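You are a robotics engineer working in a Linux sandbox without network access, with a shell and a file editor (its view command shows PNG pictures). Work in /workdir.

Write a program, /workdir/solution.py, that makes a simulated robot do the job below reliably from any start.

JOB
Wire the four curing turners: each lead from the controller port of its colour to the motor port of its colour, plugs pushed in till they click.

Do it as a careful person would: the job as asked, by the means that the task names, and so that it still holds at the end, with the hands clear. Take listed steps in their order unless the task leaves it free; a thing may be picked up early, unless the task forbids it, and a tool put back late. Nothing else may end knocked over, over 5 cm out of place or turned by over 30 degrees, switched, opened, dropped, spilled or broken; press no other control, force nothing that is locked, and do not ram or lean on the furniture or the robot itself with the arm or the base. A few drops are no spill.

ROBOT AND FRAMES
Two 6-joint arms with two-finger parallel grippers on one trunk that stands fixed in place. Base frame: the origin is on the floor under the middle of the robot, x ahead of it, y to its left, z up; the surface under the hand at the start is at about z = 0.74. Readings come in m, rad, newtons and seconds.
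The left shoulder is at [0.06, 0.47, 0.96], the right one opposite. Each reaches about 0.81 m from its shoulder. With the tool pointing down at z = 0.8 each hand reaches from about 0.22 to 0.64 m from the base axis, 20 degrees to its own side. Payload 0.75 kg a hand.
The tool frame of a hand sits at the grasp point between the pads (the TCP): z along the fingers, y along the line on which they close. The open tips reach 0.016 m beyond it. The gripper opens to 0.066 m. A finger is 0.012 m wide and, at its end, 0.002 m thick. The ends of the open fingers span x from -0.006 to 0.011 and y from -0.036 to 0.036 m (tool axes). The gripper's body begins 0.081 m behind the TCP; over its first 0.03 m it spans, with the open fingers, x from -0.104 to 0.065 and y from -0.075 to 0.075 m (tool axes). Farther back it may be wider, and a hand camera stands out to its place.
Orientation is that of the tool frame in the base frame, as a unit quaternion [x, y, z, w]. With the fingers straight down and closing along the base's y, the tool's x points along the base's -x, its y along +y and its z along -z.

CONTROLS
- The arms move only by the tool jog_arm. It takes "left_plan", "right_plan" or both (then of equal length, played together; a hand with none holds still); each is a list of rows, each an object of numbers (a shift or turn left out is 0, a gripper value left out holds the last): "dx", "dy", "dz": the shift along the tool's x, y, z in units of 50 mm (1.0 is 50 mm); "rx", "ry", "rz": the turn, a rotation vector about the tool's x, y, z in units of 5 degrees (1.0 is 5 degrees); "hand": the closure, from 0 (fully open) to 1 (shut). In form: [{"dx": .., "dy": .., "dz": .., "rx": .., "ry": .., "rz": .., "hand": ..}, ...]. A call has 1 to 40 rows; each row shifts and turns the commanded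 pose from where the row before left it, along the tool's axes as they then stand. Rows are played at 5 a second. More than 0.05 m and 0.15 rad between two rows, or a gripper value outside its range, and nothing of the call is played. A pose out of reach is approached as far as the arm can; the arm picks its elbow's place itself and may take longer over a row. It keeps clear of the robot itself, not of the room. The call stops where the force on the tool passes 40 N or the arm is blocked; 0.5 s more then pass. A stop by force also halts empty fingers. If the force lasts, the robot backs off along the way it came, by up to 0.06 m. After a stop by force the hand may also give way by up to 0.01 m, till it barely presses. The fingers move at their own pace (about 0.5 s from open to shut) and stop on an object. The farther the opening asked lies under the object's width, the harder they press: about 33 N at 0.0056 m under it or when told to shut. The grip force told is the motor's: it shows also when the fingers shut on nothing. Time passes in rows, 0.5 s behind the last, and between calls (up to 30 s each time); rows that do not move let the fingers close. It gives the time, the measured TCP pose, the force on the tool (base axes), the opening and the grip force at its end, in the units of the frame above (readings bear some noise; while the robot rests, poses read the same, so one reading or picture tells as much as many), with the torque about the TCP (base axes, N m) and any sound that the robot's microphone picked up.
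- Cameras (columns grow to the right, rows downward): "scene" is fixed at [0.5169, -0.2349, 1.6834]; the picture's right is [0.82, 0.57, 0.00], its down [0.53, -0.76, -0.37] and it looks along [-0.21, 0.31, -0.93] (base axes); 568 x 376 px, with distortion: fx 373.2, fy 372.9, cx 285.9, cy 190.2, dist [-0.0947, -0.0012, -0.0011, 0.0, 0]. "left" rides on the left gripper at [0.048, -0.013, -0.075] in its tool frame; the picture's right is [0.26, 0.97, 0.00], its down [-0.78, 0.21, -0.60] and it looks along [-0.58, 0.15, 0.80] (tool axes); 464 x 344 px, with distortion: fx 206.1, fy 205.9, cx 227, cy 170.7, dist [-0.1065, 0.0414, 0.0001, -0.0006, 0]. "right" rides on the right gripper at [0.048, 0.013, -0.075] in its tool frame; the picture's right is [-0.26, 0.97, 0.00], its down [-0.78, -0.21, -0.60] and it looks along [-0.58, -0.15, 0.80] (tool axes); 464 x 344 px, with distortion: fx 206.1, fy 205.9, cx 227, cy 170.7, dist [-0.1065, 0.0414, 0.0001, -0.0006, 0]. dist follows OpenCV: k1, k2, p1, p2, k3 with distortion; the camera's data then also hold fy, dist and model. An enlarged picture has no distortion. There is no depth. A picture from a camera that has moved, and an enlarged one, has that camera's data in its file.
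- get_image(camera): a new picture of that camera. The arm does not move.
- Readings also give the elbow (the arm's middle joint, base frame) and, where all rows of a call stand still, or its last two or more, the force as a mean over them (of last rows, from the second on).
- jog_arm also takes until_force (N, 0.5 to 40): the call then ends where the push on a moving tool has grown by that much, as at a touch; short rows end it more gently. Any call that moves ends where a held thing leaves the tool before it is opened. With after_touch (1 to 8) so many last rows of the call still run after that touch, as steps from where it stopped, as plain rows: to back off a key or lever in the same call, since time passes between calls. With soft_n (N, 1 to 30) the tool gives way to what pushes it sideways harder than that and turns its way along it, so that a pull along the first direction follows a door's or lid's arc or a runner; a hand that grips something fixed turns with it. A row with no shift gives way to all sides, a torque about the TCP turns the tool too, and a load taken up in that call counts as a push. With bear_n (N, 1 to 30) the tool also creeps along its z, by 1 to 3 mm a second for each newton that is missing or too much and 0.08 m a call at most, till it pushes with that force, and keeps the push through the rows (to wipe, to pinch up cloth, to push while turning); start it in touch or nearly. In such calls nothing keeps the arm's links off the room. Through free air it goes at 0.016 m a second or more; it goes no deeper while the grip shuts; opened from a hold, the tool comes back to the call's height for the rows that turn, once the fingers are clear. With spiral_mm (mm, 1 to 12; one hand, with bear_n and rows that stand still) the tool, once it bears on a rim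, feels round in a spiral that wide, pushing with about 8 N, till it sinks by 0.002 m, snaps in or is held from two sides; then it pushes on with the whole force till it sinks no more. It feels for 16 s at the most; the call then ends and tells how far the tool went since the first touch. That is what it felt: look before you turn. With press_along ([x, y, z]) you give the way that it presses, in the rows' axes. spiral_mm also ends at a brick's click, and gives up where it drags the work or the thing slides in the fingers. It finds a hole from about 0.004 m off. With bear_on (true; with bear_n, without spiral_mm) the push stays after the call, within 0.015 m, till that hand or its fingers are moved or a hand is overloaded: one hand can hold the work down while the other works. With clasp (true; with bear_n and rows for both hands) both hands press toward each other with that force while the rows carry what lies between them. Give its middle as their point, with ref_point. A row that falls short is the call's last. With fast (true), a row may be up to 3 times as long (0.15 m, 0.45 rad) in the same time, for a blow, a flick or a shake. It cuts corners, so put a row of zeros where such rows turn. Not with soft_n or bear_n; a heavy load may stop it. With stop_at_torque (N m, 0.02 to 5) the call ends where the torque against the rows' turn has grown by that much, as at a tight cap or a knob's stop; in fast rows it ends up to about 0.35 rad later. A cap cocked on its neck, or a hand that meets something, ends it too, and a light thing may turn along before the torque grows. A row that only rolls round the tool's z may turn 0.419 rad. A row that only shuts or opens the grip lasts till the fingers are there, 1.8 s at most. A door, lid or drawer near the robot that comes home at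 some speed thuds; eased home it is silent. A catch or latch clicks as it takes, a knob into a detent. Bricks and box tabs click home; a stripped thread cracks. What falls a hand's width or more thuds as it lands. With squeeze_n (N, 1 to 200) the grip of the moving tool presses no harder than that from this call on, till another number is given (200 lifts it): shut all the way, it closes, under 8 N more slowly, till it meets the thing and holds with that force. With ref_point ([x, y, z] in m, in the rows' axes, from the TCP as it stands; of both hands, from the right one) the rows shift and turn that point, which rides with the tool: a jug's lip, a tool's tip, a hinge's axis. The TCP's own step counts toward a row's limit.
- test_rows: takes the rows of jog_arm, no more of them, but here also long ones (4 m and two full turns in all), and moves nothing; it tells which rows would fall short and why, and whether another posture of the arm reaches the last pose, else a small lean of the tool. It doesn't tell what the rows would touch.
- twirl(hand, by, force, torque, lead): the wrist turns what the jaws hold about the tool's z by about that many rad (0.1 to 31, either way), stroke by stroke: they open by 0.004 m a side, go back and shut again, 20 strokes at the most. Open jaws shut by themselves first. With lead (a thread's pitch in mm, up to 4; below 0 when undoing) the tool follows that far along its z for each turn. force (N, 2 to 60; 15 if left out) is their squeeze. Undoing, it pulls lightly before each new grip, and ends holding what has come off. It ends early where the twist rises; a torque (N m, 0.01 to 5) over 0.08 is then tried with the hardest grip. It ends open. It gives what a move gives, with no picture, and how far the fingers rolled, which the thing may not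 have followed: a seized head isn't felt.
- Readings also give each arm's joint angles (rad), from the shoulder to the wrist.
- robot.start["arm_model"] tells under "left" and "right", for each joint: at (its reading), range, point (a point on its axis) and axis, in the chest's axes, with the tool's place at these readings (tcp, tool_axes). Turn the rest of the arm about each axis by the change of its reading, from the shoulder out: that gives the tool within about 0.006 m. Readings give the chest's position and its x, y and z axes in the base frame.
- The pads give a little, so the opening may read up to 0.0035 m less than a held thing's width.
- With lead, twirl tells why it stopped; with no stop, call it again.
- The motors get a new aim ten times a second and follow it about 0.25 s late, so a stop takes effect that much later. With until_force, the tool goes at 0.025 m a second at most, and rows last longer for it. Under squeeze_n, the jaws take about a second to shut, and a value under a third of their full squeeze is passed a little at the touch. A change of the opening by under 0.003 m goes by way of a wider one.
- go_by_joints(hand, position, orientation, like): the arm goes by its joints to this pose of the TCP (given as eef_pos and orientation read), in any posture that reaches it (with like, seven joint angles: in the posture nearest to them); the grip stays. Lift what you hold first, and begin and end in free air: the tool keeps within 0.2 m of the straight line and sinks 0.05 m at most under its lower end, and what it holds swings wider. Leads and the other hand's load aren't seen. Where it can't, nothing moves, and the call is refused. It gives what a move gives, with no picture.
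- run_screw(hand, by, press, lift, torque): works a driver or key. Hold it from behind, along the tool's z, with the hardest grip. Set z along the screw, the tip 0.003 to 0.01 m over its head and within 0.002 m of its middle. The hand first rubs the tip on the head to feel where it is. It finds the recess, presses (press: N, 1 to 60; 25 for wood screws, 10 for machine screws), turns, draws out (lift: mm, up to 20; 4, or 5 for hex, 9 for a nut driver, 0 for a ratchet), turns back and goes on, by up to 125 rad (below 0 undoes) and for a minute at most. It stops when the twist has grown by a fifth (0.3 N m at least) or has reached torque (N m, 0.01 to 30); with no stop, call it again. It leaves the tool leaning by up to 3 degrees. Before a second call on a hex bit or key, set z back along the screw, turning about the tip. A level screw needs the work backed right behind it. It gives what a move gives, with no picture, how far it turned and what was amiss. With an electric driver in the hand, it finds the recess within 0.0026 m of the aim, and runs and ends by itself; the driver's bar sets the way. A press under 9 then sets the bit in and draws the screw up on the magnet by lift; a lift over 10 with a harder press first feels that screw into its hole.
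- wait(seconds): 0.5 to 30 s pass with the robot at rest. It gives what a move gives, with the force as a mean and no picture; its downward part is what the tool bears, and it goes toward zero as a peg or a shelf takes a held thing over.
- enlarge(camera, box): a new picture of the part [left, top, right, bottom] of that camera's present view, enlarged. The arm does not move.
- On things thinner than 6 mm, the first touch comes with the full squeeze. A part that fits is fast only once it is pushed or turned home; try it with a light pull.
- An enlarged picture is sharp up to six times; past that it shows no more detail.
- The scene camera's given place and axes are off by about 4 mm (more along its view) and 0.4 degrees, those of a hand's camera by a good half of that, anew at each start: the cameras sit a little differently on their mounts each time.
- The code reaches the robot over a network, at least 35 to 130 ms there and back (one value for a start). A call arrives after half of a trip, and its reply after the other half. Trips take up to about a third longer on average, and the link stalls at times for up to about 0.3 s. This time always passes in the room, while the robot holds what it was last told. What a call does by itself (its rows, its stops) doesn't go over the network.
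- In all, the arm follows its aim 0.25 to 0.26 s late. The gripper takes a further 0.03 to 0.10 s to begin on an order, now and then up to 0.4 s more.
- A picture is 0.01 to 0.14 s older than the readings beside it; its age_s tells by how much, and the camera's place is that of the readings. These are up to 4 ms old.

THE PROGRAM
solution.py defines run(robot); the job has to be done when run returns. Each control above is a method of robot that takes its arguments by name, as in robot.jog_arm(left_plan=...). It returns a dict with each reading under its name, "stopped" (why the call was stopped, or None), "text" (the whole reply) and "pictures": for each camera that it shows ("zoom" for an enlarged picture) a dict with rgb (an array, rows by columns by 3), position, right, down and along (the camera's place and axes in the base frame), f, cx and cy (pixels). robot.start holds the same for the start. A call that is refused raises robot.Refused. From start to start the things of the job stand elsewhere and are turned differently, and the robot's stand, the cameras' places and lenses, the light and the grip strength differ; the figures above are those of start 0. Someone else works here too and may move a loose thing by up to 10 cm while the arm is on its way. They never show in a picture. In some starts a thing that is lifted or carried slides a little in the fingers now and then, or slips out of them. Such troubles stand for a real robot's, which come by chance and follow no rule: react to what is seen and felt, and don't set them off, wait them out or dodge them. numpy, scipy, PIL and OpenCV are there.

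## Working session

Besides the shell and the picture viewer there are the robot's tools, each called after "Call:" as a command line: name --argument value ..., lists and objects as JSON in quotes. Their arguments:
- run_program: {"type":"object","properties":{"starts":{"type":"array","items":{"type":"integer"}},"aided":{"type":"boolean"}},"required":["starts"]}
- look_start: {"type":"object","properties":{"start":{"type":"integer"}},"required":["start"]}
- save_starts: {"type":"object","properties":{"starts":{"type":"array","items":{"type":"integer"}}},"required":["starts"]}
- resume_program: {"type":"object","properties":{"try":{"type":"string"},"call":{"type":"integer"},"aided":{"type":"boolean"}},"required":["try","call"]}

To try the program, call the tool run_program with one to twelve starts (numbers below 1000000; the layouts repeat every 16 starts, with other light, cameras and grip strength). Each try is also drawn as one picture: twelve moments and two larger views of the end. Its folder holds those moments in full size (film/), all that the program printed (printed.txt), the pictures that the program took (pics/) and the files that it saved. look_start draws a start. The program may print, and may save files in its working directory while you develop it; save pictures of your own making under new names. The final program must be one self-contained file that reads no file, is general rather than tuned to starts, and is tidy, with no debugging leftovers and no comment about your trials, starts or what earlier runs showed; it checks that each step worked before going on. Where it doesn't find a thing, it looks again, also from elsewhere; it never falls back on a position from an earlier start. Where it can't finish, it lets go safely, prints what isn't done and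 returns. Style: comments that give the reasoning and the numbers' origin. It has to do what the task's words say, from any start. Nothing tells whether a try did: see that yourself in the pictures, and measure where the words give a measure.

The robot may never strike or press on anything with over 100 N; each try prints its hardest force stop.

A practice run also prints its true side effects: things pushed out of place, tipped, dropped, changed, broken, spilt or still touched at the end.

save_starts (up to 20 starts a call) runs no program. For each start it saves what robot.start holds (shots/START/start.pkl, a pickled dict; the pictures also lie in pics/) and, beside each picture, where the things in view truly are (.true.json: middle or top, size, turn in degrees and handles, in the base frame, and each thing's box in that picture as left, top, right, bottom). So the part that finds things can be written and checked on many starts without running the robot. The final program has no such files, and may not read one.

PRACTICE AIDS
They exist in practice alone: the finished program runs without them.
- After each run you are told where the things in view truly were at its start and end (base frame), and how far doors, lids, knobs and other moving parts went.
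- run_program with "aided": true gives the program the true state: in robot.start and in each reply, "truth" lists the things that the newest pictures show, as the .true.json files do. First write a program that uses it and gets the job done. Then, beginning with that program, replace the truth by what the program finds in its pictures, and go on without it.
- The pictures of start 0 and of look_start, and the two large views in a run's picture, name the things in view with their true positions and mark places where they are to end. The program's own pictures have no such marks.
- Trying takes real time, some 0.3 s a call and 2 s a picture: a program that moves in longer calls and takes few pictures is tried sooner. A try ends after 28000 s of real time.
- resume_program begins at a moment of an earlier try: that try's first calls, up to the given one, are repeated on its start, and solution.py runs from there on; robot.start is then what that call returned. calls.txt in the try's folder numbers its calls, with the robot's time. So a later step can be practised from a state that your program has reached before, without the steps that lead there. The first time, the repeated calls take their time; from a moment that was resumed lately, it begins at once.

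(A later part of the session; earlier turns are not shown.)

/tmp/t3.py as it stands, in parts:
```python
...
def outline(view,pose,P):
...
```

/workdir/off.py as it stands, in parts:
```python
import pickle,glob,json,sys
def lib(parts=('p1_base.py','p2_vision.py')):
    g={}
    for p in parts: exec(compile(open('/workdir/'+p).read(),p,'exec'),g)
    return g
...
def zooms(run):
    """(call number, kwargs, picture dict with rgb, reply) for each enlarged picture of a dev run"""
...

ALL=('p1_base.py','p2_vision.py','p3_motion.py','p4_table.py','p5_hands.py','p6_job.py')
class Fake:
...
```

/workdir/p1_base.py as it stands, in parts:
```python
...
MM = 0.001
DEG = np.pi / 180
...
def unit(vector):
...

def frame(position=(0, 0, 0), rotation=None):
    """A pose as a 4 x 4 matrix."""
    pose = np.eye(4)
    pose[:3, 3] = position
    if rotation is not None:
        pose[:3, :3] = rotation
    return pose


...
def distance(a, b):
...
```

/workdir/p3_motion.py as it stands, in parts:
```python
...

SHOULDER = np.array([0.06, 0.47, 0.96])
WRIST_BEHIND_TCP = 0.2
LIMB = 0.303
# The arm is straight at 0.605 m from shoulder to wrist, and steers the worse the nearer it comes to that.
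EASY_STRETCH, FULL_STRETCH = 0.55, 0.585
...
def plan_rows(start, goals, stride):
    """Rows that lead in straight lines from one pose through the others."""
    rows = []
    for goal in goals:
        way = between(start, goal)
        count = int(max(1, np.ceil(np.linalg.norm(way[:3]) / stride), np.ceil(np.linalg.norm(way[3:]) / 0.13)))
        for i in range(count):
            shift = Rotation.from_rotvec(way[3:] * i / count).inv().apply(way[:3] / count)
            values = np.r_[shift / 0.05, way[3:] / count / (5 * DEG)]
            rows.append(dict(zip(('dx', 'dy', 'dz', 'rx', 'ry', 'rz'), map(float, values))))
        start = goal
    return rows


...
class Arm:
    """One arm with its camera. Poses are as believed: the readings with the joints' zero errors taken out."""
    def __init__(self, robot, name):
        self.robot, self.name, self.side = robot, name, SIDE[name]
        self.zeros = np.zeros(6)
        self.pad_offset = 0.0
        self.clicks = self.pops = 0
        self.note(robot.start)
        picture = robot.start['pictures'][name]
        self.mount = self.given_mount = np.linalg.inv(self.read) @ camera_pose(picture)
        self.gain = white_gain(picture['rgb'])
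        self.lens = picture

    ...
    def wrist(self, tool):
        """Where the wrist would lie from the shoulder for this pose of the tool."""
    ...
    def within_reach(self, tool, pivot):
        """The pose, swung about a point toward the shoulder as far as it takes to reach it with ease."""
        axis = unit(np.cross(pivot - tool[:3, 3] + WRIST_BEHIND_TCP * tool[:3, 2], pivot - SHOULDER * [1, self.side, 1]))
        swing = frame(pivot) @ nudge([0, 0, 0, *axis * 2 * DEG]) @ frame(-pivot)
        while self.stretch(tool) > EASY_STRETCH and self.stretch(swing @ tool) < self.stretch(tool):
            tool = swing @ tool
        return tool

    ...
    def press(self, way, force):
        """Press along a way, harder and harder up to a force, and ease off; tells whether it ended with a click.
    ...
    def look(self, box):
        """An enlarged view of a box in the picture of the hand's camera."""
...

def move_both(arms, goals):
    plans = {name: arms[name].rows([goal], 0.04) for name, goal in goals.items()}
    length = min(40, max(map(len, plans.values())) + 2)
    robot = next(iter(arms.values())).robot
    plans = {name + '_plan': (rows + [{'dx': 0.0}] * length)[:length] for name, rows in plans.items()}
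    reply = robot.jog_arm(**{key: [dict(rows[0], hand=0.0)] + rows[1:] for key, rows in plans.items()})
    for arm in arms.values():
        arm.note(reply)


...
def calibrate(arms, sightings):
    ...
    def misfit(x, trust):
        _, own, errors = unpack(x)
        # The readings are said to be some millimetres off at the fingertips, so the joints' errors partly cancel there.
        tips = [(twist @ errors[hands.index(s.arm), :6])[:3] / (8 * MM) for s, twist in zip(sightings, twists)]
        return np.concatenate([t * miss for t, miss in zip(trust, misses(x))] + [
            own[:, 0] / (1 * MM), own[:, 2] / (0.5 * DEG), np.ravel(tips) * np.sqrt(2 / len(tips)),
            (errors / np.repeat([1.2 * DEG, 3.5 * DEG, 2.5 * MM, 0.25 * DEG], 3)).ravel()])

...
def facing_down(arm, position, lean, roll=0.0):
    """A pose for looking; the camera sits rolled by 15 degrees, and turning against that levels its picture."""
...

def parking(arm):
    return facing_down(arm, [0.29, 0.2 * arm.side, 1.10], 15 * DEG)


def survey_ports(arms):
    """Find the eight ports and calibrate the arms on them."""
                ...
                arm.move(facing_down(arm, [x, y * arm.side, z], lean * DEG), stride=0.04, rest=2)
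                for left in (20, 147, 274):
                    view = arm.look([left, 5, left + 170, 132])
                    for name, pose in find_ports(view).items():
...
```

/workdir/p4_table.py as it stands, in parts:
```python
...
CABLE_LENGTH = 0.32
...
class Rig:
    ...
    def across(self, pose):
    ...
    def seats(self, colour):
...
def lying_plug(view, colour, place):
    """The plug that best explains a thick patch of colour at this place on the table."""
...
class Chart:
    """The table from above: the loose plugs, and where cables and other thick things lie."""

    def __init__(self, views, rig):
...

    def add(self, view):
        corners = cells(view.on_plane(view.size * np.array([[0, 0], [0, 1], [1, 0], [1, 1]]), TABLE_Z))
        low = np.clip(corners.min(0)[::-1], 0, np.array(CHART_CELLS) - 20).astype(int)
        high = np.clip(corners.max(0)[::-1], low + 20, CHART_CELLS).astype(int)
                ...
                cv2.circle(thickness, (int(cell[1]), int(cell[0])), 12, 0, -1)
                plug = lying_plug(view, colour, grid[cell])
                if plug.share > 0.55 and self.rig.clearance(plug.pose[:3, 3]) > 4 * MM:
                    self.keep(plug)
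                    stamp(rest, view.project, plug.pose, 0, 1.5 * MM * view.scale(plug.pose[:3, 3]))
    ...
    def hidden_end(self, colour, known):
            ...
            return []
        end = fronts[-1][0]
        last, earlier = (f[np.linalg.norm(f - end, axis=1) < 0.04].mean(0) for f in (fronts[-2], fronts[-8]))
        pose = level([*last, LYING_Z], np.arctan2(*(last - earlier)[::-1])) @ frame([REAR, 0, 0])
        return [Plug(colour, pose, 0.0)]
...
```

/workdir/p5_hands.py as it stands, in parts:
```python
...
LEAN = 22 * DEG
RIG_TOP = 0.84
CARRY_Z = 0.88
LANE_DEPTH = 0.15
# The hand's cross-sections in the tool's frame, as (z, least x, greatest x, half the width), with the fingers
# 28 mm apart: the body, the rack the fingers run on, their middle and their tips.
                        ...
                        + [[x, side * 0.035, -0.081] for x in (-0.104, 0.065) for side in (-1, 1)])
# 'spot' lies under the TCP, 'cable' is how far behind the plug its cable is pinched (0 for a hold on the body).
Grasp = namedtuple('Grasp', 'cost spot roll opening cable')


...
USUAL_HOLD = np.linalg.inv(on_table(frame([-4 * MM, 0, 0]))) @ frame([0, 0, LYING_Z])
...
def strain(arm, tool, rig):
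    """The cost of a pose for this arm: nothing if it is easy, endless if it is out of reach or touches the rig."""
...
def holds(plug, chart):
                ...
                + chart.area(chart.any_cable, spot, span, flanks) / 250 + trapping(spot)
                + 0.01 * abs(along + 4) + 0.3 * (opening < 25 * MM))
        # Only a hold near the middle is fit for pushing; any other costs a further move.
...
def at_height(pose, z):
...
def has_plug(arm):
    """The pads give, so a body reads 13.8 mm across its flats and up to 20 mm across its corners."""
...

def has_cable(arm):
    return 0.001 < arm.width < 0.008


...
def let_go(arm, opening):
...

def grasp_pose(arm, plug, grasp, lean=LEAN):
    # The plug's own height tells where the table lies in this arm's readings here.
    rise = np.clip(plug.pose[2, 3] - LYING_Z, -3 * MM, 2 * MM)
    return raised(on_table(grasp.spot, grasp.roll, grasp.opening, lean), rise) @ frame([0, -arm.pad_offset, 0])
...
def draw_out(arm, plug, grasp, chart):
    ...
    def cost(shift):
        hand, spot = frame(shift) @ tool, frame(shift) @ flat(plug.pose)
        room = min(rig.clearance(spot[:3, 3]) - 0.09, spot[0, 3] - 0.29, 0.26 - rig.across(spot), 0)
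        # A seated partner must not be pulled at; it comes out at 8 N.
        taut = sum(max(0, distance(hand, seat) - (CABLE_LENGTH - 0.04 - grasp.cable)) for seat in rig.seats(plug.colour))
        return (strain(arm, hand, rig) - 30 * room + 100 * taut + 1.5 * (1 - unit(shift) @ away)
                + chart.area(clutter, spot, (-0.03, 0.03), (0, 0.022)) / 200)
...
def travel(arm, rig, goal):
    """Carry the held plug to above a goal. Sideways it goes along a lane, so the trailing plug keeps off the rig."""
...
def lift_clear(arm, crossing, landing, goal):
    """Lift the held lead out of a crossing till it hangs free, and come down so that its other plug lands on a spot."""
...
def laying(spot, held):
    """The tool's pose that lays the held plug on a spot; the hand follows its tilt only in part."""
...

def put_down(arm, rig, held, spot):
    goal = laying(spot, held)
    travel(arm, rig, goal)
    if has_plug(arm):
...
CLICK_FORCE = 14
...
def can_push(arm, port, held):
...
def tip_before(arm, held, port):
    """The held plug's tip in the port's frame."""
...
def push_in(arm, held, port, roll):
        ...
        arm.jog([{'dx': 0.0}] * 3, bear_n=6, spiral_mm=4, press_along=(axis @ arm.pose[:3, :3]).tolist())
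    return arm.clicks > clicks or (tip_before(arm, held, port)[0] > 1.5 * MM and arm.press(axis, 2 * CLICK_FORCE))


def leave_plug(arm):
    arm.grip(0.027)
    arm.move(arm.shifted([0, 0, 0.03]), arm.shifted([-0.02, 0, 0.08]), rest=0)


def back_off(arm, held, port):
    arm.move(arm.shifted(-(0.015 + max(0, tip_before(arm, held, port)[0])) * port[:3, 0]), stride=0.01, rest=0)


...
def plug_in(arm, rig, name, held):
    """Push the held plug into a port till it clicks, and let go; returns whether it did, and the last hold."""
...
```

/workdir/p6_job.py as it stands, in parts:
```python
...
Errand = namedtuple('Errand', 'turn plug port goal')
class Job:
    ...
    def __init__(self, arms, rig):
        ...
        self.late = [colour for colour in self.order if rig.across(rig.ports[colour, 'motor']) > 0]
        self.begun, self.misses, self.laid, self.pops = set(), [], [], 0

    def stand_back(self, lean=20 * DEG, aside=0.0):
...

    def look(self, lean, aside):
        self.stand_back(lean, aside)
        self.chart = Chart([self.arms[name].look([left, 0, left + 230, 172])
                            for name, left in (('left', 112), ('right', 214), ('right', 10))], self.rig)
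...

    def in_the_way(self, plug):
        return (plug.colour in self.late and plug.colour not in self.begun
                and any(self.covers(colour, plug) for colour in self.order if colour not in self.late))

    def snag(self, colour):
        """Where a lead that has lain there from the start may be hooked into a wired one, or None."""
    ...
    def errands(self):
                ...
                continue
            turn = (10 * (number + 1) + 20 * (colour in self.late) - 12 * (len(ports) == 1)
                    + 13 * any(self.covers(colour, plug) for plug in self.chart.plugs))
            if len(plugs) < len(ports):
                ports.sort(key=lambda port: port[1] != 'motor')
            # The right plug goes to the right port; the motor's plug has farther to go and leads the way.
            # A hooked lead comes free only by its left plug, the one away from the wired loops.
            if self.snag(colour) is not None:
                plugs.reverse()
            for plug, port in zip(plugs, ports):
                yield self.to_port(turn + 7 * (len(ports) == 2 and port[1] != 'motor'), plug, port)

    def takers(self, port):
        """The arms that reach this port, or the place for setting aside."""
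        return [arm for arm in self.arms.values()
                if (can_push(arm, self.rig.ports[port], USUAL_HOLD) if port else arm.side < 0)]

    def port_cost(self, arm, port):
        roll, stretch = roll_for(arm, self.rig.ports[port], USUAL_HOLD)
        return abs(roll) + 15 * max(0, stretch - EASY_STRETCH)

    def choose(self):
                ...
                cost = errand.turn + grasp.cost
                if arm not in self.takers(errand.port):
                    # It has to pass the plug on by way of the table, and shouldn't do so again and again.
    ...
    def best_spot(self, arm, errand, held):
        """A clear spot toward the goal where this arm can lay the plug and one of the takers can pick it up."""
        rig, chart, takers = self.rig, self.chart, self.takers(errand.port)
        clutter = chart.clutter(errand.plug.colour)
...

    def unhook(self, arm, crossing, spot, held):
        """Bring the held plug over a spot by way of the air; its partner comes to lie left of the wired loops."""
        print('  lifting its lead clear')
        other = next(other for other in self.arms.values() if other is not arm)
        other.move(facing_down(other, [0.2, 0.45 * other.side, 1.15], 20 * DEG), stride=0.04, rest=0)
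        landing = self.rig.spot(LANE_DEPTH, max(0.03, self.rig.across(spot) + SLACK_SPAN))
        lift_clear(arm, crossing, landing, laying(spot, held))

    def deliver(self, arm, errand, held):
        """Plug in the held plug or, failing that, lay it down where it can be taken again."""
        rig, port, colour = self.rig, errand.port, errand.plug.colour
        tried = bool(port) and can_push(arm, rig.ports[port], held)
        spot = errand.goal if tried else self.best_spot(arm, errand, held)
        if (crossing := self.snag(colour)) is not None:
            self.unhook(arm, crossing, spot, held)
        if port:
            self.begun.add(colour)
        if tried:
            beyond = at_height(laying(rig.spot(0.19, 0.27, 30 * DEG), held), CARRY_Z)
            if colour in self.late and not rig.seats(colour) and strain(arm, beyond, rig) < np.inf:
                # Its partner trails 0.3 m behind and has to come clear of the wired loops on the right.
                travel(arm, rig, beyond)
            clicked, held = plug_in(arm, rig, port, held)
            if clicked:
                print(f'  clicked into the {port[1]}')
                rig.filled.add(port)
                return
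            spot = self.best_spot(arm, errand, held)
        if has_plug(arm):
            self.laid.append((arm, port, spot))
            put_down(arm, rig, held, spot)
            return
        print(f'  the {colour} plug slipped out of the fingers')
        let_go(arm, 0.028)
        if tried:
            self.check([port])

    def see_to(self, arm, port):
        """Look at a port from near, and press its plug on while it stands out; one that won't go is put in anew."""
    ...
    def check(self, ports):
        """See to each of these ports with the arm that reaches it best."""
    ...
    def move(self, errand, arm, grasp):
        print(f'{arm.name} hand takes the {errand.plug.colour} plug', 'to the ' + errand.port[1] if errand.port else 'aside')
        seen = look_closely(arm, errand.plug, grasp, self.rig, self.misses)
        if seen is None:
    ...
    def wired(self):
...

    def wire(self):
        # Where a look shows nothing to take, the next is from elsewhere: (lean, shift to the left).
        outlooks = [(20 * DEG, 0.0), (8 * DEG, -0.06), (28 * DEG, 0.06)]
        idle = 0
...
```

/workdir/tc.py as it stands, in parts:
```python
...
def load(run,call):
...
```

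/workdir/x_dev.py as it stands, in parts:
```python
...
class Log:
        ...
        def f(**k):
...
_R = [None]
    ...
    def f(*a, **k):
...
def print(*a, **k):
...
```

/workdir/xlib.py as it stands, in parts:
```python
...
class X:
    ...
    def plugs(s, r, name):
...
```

```bash
cd /workdir; cat > ed.py <<'E'
def sub(f,a,b):
    s=open('/workdir/'+f).read(); assert s.count(a)==1,(f,a,s.count(a)); open('/workdir/'+f,'w').write(s.replace(a,b))
E
python3 - <<'E'
from ed import sub
# ---- unhook keeps the lead's left and right
sub('p6_job.py','''            # A hooked lead comes free only by its left plug, the one away from the wired loops.
            if self.snag(colour) is not None:
                plugs.reverse()
''','')
sub('p6_job.py','''            if len(plugs) < len(ports):
''','''            if plugs and self.snag(colour) is not None:
                # A hooked lead is first lifted clear by its left plug, the one away from the wired loops.
                yield Errand(turn - 7, plugs[-1], None, rig.spot(0.13, 0.24))
            if len(plugs) < len(ports):
''')
sub('p6_job.py','''    def takers(self, port):
        """The arms that reach this port, or the place for setting aside."""
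        return [arm for arm in self.arms.values()
                if (can_push(arm, self.rig.ports[port], USUAL_HOLD) if port else arm.side < 0)]
''','''    def takers(self, errand):
        """The arms that reach an errand's port or, if the plug is only set aside, the arm on that side."""
        if errand.port:
            return [arm for arm in self.arms.values() if can_push(arm, self.rig.ports[errand.port], USUAL_HOLD)]
        return [arm for arm in self.arms.values() if arm.side * self.rig.across(errand.goal) > 0]
''')
sub('p6_job.py','if arm not in self.takers(errand.port):','if arm not in self.takers(errand):')
sub('p6_job.py','self.chart, self.takers(errand.port)','self.chart, self.takers(errand)')
s=open('p6_job.py').read()
a=s.index("    def unhook("); b=s.index("    def see_to(")
s=s[:a]+'''    def unhook(self, arm, crossing, spot, held):
        """Bring the held plug over a spot by way of the air. Its partner stays on its right, or the cable would curl."""
        print('  lifting its lead clear')
        other = next(other for other in self.arms.values() if other is not arm)
        other.move(facing_down(other, [0.2, 0.45 * other.side, 1.15], 20 * DEG), stride=0.04, rest=0)
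        lift_clear(arm, crossing, self.rig.spot(LANE_DEPTH, self.rig.across(spot) - 0.24), laying(spot, held))

    def deliver(self, arm, errand, held):
        """Plug in the held plug or, failing that, lay it down where it can be taken again."""
        rig, port, colour = self.rig, errand.port, errand.plug.colour
        crossing = None if port else self.snag(colour)
        if port or crossing is not None:
            self.begun.add(colour)
        tried = bool(port) and can_push(arm, rig.ports[port], held)
        if tried:
            beyond = at_height(laying(rig.spot(0.19, 0.27, 30 * DEG), held), CARRY_Z)
            if colour in self.late and not rig.seats(colour) and strain(arm, beyond, rig) < np.inf:
                # Its partner trails 0.3 m behind and has to come clear of the wired loops on the right.
                travel(arm, rig, beyond)
            clicked, held = plug_in(arm, rig, port, held)
            if clicked:
                print(f'  clicked into the {port[1]}')
                rig.filled.add(port)
                return
        if has_plug(arm):
            spot = self.best_spot(arm, errand, held)
            self.laid.append((arm, port, spot))
            if crossing is not None:
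                self.unhook(arm, crossing, spot, held)
            put_down(arm, rig, held, spot)
            return
        print(f'  the {colour} plug slipped out of the fingers')
        let_go(arm, 0.028)
        if tried:
            self.check([port])

'''+s[b:]
open('p6_job.py','w').write(s)
sub('p5_hands.py','+ 0.01 * abs(along + 4)','+ 0.04 * abs(along + 4)')
sub('p4_table.py','''        end = fronts[-1][0]
        last, earlier = (f[np.linalg.norm(f - end, axis=1) < 0.04].mean(0) for f in (fronts[-2], fronts[-8]))
''','''        # A front may have several branches; the one nearest to the end counts.
        gaps = [np.linalg.norm(front - fronts[-1][0], axis=1) for front in fronts]
        last, earlier = (fronts[i][gaps[i] < gaps[i].min() + 15 * MM].mean(0) for i in (-2, -8))
''')
E
./build.sh x_dev.py; python3 tc.py 022_start96 146 201;  python3 tc.py 015_start4 200; python3 - <<'E'
# white balance: start picture against later views
import glob,pickle,numpy as np
from off import *
g=lib(ALL)
for r in sorted(glob.glob('/workdir/runs/022_*')+glob.glob('/workdir/runs/015_*')):
    log,Z=zooms(r.split('/')[-1]) if False else (pickle.load(open(r+'/log.pkl','rb')),None)
    fs=sorted(glob.glob(r+'/pics/*_zoom.png'),key=lambda f:int(f.split('/')[-1].split('_')[0]))
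    from PIL import Image
    o=[]
    for n,k in (('left',12),('right',13)):
        a=g['white_gain'](log[0][2]['pictures'][n]['rgb']); b=g['white_gain'](np.array(Image.open(fs[k]).convert('RGB')))
        o.append(f'{a.round(2)} {(a/b-1).round(3)}')
    print(r[-8:],*o)
E
```

```text
146 3.4s g -125,116,1 h60 1.00; g -81,51,-1 h62 0.97; r -123,-412,-1 h116 1.00; r 98,-665,-1 h-32 1.00; y -177,-361,-1 h83 1.00; y -99,-667,-0 h-49 1.00
   13 green -125,116,1 h60 None [('l', (0.0, 0.0)), ('r', (4.08, 0.012))] holds [0.0, 0.2, 0.2, 2.6, 2.5, 3.6, 3.8, 4.0, 4.2, 4.4, 4.6, 4.8]
   20 green -81,51,-1 h62 ('green', 'motor') [('l', (0.38, 0.0)), ('r', (0.48, 0.0))] holds [0.0, 0.2, 0.2, 2.6, 2.5, 3.6, 3.8, 4.0, 6.8, 18.1, 31.8, 26.2]
   27 green -125,116,1 h60 ('green', 'controller') [('l', (0.0, 0.0)), ('r', (4.08, 0.012))] holds [0.0, 0.2, 0.2, 2.6, 2.5, 3.6, 3.8, 4.0, 4.2, 4.4, 4.6, 4.8]
201 3.4s g -173,-62,3 h81 0.89; r -124,-412,-1 h116 1.00; r 98,-665,-1 h-32 1.00; y -178,-361,-0 h83 1.00; y -99,-667,-1 h-49 1.00
   8 green -173,-62,3 h81 ('green', 'controller') [('l', (2.72, 0.0)), ('r', (0.22, 0.0))] holds [0.2, 0.5, 0.4, 3.0, 2.7, 10.5, 7.3, 4.0, 4.2, 4.4, 4.6, 4.8]
   50 yellow -178,-361,-0 h83 ('yellow', 'motor') [('l', None), ('r', (0.0, 0.0))] holds [0.0, 0.2, 0.2, 2.6, 2.5, 3.6, 3.8, 4.0, 4.2, 4.4, 4.6, 4.8]
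   57 yellow -99,-667,-1 h-49 ('yellow', 'controller') [('l', None), ('r', (0.0, 0.0))] holds [0.0, 0.2, 0.2, 2.6, 2.5, 3.6, 3.8, 4.0, 4.2, 4.4, 4.6, 4.8]
   hidden end green ['-170,-63,0 h81']
200 2.5s r -130,-423,-1 h119 0.95; r 99,-670,-0 h-29 1.00; y -188,-372,0 h83 0.99; y -100,-672,-0 h-49 0.99
   1 green -308,-166,0 h-175 None [('l', (4.58, 0.012)), ('r', (3.64, 0.012))] holds [3.6, 3.8, 4.0, 4.2, 4.4, 4.6, 6.2, 12.0, 16.5]
   8 green -308,-166,0 h-175 ('green', 'controller') [('l', (4.58, 0.012)), ('r', (3.64, 0.012))] holds [3.6, 3.8, 4.0, 4.2, 4.4, 4.6, 6.2, 12.0, 16.5]
   50 yellow -188,-372,0 h83 ('yellow', 'motor') [('l', None), ('r', (0.0, 0.0))] holds [0.0, 0.2, 0.2, 2.6, 2.5, 3.6, 3.8, 4.0, 4.2, 4.4, 4.6, 4.8]
   hidden end green ['-308,-166,0 h-175']
5_start1 [0.94 0.99 1.07] [-0.004  0.001  0.003] [0.91 1.01 1.1 ] [-0.002  0.003 -0.001]
_start10 [1.   0.99 1.01] [-0.002  0.003 -0.002] [0.97 1.01 1.02] [-0.003  0.005 -0.002]
_start11 [1.02 0.97 1.01] [ 0.001  0.003 -0.004] [0.94 0.98 1.09] [-0.002 -0.002  0.004]
_start12 [0.97 0.99 1.04] [ 0.005  0.001 -0.006] [0.99 0.99 1.02] [ 0.003 -0.001 -0.002]
_start13 [1.01 0.99 1.  ] [ 0.002 -0.    -0.002] [0.93 1.01 1.08] [-0.002  0.004 -0.002]
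_start14 [0.95 1.   1.05] [-0.001  0.     0.001] [0.97 0.99 1.04] [-0.002  0.004 -0.001]
_start15 [0.93 0.98 1.11] [-0.001 -0.     0.002] [0.93 0.97 1.11] [ 0.001  0.    -0.001]
5_start2 [0.96 0.99 1.06] [-0.003 -0.001  0.004] [0.95 0.99 1.07] [-0.003  0.002  0.001]
5_start3 [0.94 0.99 1.07] [ 0.004 -0.002 -0.003] [0.92 1.   1.1 ] [-0.002  0.001  0.   ]
5_start4 [0.99 0.97 1.04] [-0.001  0.001  0.   ] [0.96 0.99 1.05] [ 0.     0.001 -0.002]
5_start6 [0.94 0.99 1.08] [-0.01  -0.001  0.013] [0.93 0.99 1.08] [ 0.003  0.001 -0.005]
5_start8 [1.   0.98 1.02] [-0.003  0.007 -0.004] [0.95 0.99 1.06] [-0.006  0.002  0.005]
start100 [0.96 0.99 1.05] [ 0.006  0.    -0.007] [0.98 0.99 1.03] [ 0.003 -0.002 -0.001]
start101 [0.97 0.97 1.05] [ 0.001 -0.003  0.002] [0.94 0.98 1.1 ] [-0.002 -0.002  0.004]
start102 [0.95 0.98 1.08] [ 0.001  0.002 -0.002] [0.94 0.99 1.08] [-0.003  0.002  0.001]
start103 [0.97 1.   1.04] [ 0.    -0.002  0.002] [0.99 0.99 1.02] [ 0.001  0.001 -0.003]
start105 [0.97 0.99 1.04] [ 0.003 -0.002 -0.001] [0.93 0.99 1.09] [-0.    -0.004  0.004]
start107 [0.96 0.99 1.06] [ 0.005 -0.004 -0.001] [0.95 0.99 1.06] [-0.001  0.001  0.   ]
start108 [0.87 1.02 1.15] [-0.004 -0.     0.005] [0.93 1.   1.09] [-0.002  0.002  0.001]
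start109 [0.96 0.99 1.06] [ 0.002 -0.002 -0.001] [0.95 0.99 1.07] [-0.002 -0.003  0.005]
start111 [1.   0.98 1.02] [ 0.     0.004 -0.005] [0.92 1.01 1.09] [ 0.003 -0.003  0.001]
_start96 [0.9  1.01 1.11] [-0.003  0.     0.003] [0.98 0.99 1.03] [-0.006  0.003  0.003]
_start97 [1.02 0.98 1.01] [ 0.007 -0.    -0.007] [1.   0.98 1.02] [-0.002 -0.002  0.004]
_start98 [0.97 0.99 1.05] [ 0.003 -0.002 -0.001] [0.95 1.   1.05] [-0.003  0.003 -0.   ]
```

```bash
cd /workdir; python3 - <<'E'
from ed import sub
s=open('p1_base.py').read()
s='''"""Wires the four curing turners: each lead from the controller port of its colour to the motor port of its colour.

The hands' cameras first find the eight ports, which also calibrates the arms. Then, move by move, the table is
charted from above and one plug is taken up, steered into its hole by sight and pressed till it clicks. In the end
each port is looked at from near.

Lengths are in metres, and poses are 4 x 4 matrices in the base frame. The robot's sizes and the table's height come
from the robot's description; the sizes and colours of ports, plugs and cables are measured in enlarged pictures.
"""
'''+s
open('p1_base.py','w').write(s)
sub('p1_base.py','''def frame(position''','''def frame(position''')
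sub('p3_motion.py','''SHOULDER = np.array([0.06, 0.47, 0.96])
WRIST_BEHIND_TCP = 0.2
LIMB = 0.303
''','''# From the arm's model: the left shoulder, the wrist's centre and the length of upper arm and forearm.
SHOULDER = np.array([0.06, 0.47, 0.96])
WRIST_BEHIND_TCP = 0.2
LIMB = 0.303
''')
sub('p3_motion.py','''    """Rows that lead in straight lines from one pose through the others."""''','''    """Rows that lead in straight lines from one pose through the others; a row may turn by 0.15 rad at the most."""''')
sub('p3_motion.py','''        axis = unit(np.cross(pivot - tool[:3, 3] + WRIST_BEHIND_TCP * tool[:3, 2], pivot - SHOULDER * [1, self.side, 1]))
''','''        line = pivot - SHOULDER * [1, self.side, 1]
        axis = unit(np.cross(line - self.wrist(tool), line))
''')
sub('p3_motion.py','''        self.zeros = np.zeros(6)
        self.pad_offset = 0.0
''','''        self.zeros = np.zeros(6)
        # How far along the tool's y the pads' middle is seen to lie from the TCP.
        self.pad_offset = 0.0
''')
sub('p3_motion.py','''        return np.concatenate([t * miss''','''        # The other spreads are the described ones: 2 to 6 degrees at the hand, 2.5 mm and 0.25 degrees at its camera.
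        return np.concatenate([t * miss''')
sub('p3_motion.py','''def move_both(arms, goals):
''','''def move_both(arms, goals):
    """Both hands go to their goals at once, opening on the way."""
''')
sub('p3_motion.py','''def parking(arm):
''','''def parking(arm):
    """High and near the robot, out of the other arm's way."""
''')
sub('p3_motion.py','''                for left in (20, 147, 274):
''','''                # Three overlapping boxes cover the part of the picture that the fingers leave free.
                for left in (20, 147, 274):
''')
sub('p4_table.py','''                plug = lying_plug(view, colour, grid[cell])
''','''                plug = lying_plug(view, colour, grid[cell])
                # A knot of cable fits less than half of a plug's outline.
''')
sub('p4_table.py','''    """The table from above: the loose plugs, and where cables and other thick things lie."""
''','''    """The table from above: the loose plugs, where cables and thick things lie, and where wired cables may hang."""
''')
sub('p4_table.py','''    def add(self, view):
''','''    def add(self, view):
        """Lay a view onto the chart, and look for a plug in each thick patch of colour."""
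''')
sub('p5_hands.py','''RIG_TOP = 0.84
CARRY_Z = 0.88
LANE_DEPTH = 0.15
''','''# Plugs are carried 40 mm above the motors' tops, along a lane halfway between the faces and the table's edge.
RIG_TOP = 0.84
CARRY_Z = RIG_TOP + 0.04
LANE_DEPTH = 0.15
''')
sub('p5_hands.py','''# 'spot' lies under the TCP, 'cable' is how far behind the plug its cable is pinched (0 for a hold on the body).
''','''# 'spot' lies under the TCP, 'cable' is how far behind the plug its cable is pinched (0 for a hold on the body).
# Costs are scaled so that 2 stands for one further move.
''')
sub('p5_hands.py','''def grasp_pose(arm, plug, grasp, lean=LEAN):
    # The plug's own height tells where the table lies in this arm's readings here.
''','''def grasp_pose(arm, plug, grasp, lean=LEAN):
    """The tool's pose for a grasp. The plug's own height tells where the table lies in this arm's readings here."""
''')
sub('p5_hands.py','''        taut = sum(max(0, distance(hand, seat) - (CABLE_LENGTH - 0.04 - grasp.cable)) for seat in rig.seats(plug.colour))
''','''        tether = CABLE_LENGTH - 0.04 - grasp.cable
        taut = sum(max(0, distance(hand, seat) - tether) for seat in rig.seats(plug.colour))
''')
sub('p5_hands.py','''        room = min(rig.clearance''','''        # The hand needs 0.09 m before the faces and 0.14 m before the deck; the table ends just left of the rig.
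        room = min(rig.clearance''')
sub('p5_hands.py','''    return arm.clicks > clicks or (tip_before(arm, held, port)[0] > 1.5 * MM and arm.press(axis, 2 * CLICK_FORCE))''',
'''    return arm.clicks > clicks or (tip_before(arm, held, port)[0] > 1.5 * MM and arm.press(axis, 2 * CLICK_FORCE))''')
sub('p5_hands.py','''def leave_plug(arm):
''','''def leave_plug(arm):
    """Open no wider than the 40 mm between ports allow, and go up before going back, so the cable isn't pulled."""
''')
sub('p5_hands.py','''def back_off(arm, held, port):
''','''def back_off(arm, held, port):
    """Draw the held plug back till its tip is 15 mm before the face."""
''')
sub('p5_hands.py','''def has_cable(arm):
''','''def has_cable(arm):
    """A cable is 4.5 mm thick; fingers shut on nothing read 0."""
''')
sub('p5_hands.py','''def put_down(arm, rig, held, spot):
''','''def put_down(arm, rig, held, spot):
    """Carry the held plug to a spot, lower it till it touches, and let go."""
''')
sub('p6_job.py','''        print(f'{arm.name} hand takes the {errand.plug.colour} plug', 'to the ' + errand.port[1] if errand.port else 'aside')
''','''        """Carry out one errand. A grasp that doesn't give a plug in the hand is remembered as a miss."""
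        whither = f'to the {errand.port[1]}' if errand.port else 'aside'
        print(f'{arm.name} hand takes the {errand.plug.colour} plug {whither}')
''')
sub('p6_job.py','''        """Bring the held plug over a spot by way of the air. Its partner stays on its right, or the cable would curl."""''',
'''        """Bring the held plug over a spot through the air. Its partner stays on its right, or the cable would curl."""''')
sub('p6_job.py','''    def look(self, lean, aside):
''','''    def look(self, lean, aside):
        """Chart the table from three views: its left, its middle and the stretch right of the rig."""
''')
sub('p6_job.py','''    def in_the_way(self, plug):
''','''    def in_the_way(self, plug):
        """Whether a plug of a late lead has to be drawn aside before the others are wired."""
''')
sub('p6_job.py','''    def port_cost(self, arm, port):
''','''    def port_cost(self, arm, port):
        """The more an arm has to roll and stretch for a port, the worse it steers there."""
''')
sub('p6_job.py','''        self.begun, self.misses, self.laid, self.pops = set(), [], [], 0
''','''        # The leads on their way to the ports, the grasps that failed, the plugs laid down and the pops seen to.
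        self.begun, self.misses, self.laid, self.pops = set(), [], [], 0
''')
sub('p6_job.py','''            turn = (10 * (number + 1)''','''            # A half-wired lead is finished first, and one that would cover another's plug waits for it.
            turn = (10 * (number + 1)''')
sub('p6_job.py','''    def wire(self):
''','''    def wire(self):
        """Look and move till all is wired; the ports are checked then, and whenever a plug is heard to pop out."""
''')
E
cat > x_fault.py <<'E'


# ======== dev only: the program itself lets the plug fall now and then, to practise recovery
_fault = dict(n=0, armed=False, rng=None, at=())
def _arming(name):
    old = globals()[name]
    def f(arm, *a, **k):
        if _fault['rng'] is None:
            _fault['rng'] = np.random.default_rng(int(abs(_R[0].start['left_eef_pos'][0]) * 1e4) + 7)
            _fault['at'] = set(_fault['rng'].choice(27, 4, replace=False))
        _fault['armed'] = name if _fault['n'] in _fault['at'] and has_plug(arm) else False
        _fault['n'] += 1
        return old(arm, *a, **k)
    globals()[name] = f
for _n in ('travel', 'line_up', 'lift_clear'): _arming(_n)
_jog = Arm.jog
def _jog2(self, rows, **o):
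    if _fault['armed']:
        rows = [dict(r) for r in rows] + [{'dx': 0.0} for _ in range(4)]
        i = int(_fault['rng'].integers(len(rows) - 4))
        rows[i]['hand'] = 0.55; rows[i + 3]['hand'] = 1.0
        print('  FAULT in', _fault['armed'], i, 'of', len(rows) - 4)
        _fault['armed'] = False
    return _jog(self, rows, **o)
Arm.jog = _jog2
E
./build.sh x_dev.py x_fault.py; awk 'length>120{print FILENAME": "FNR}' p[1-6]_*.py
```

```text
(no output)
```

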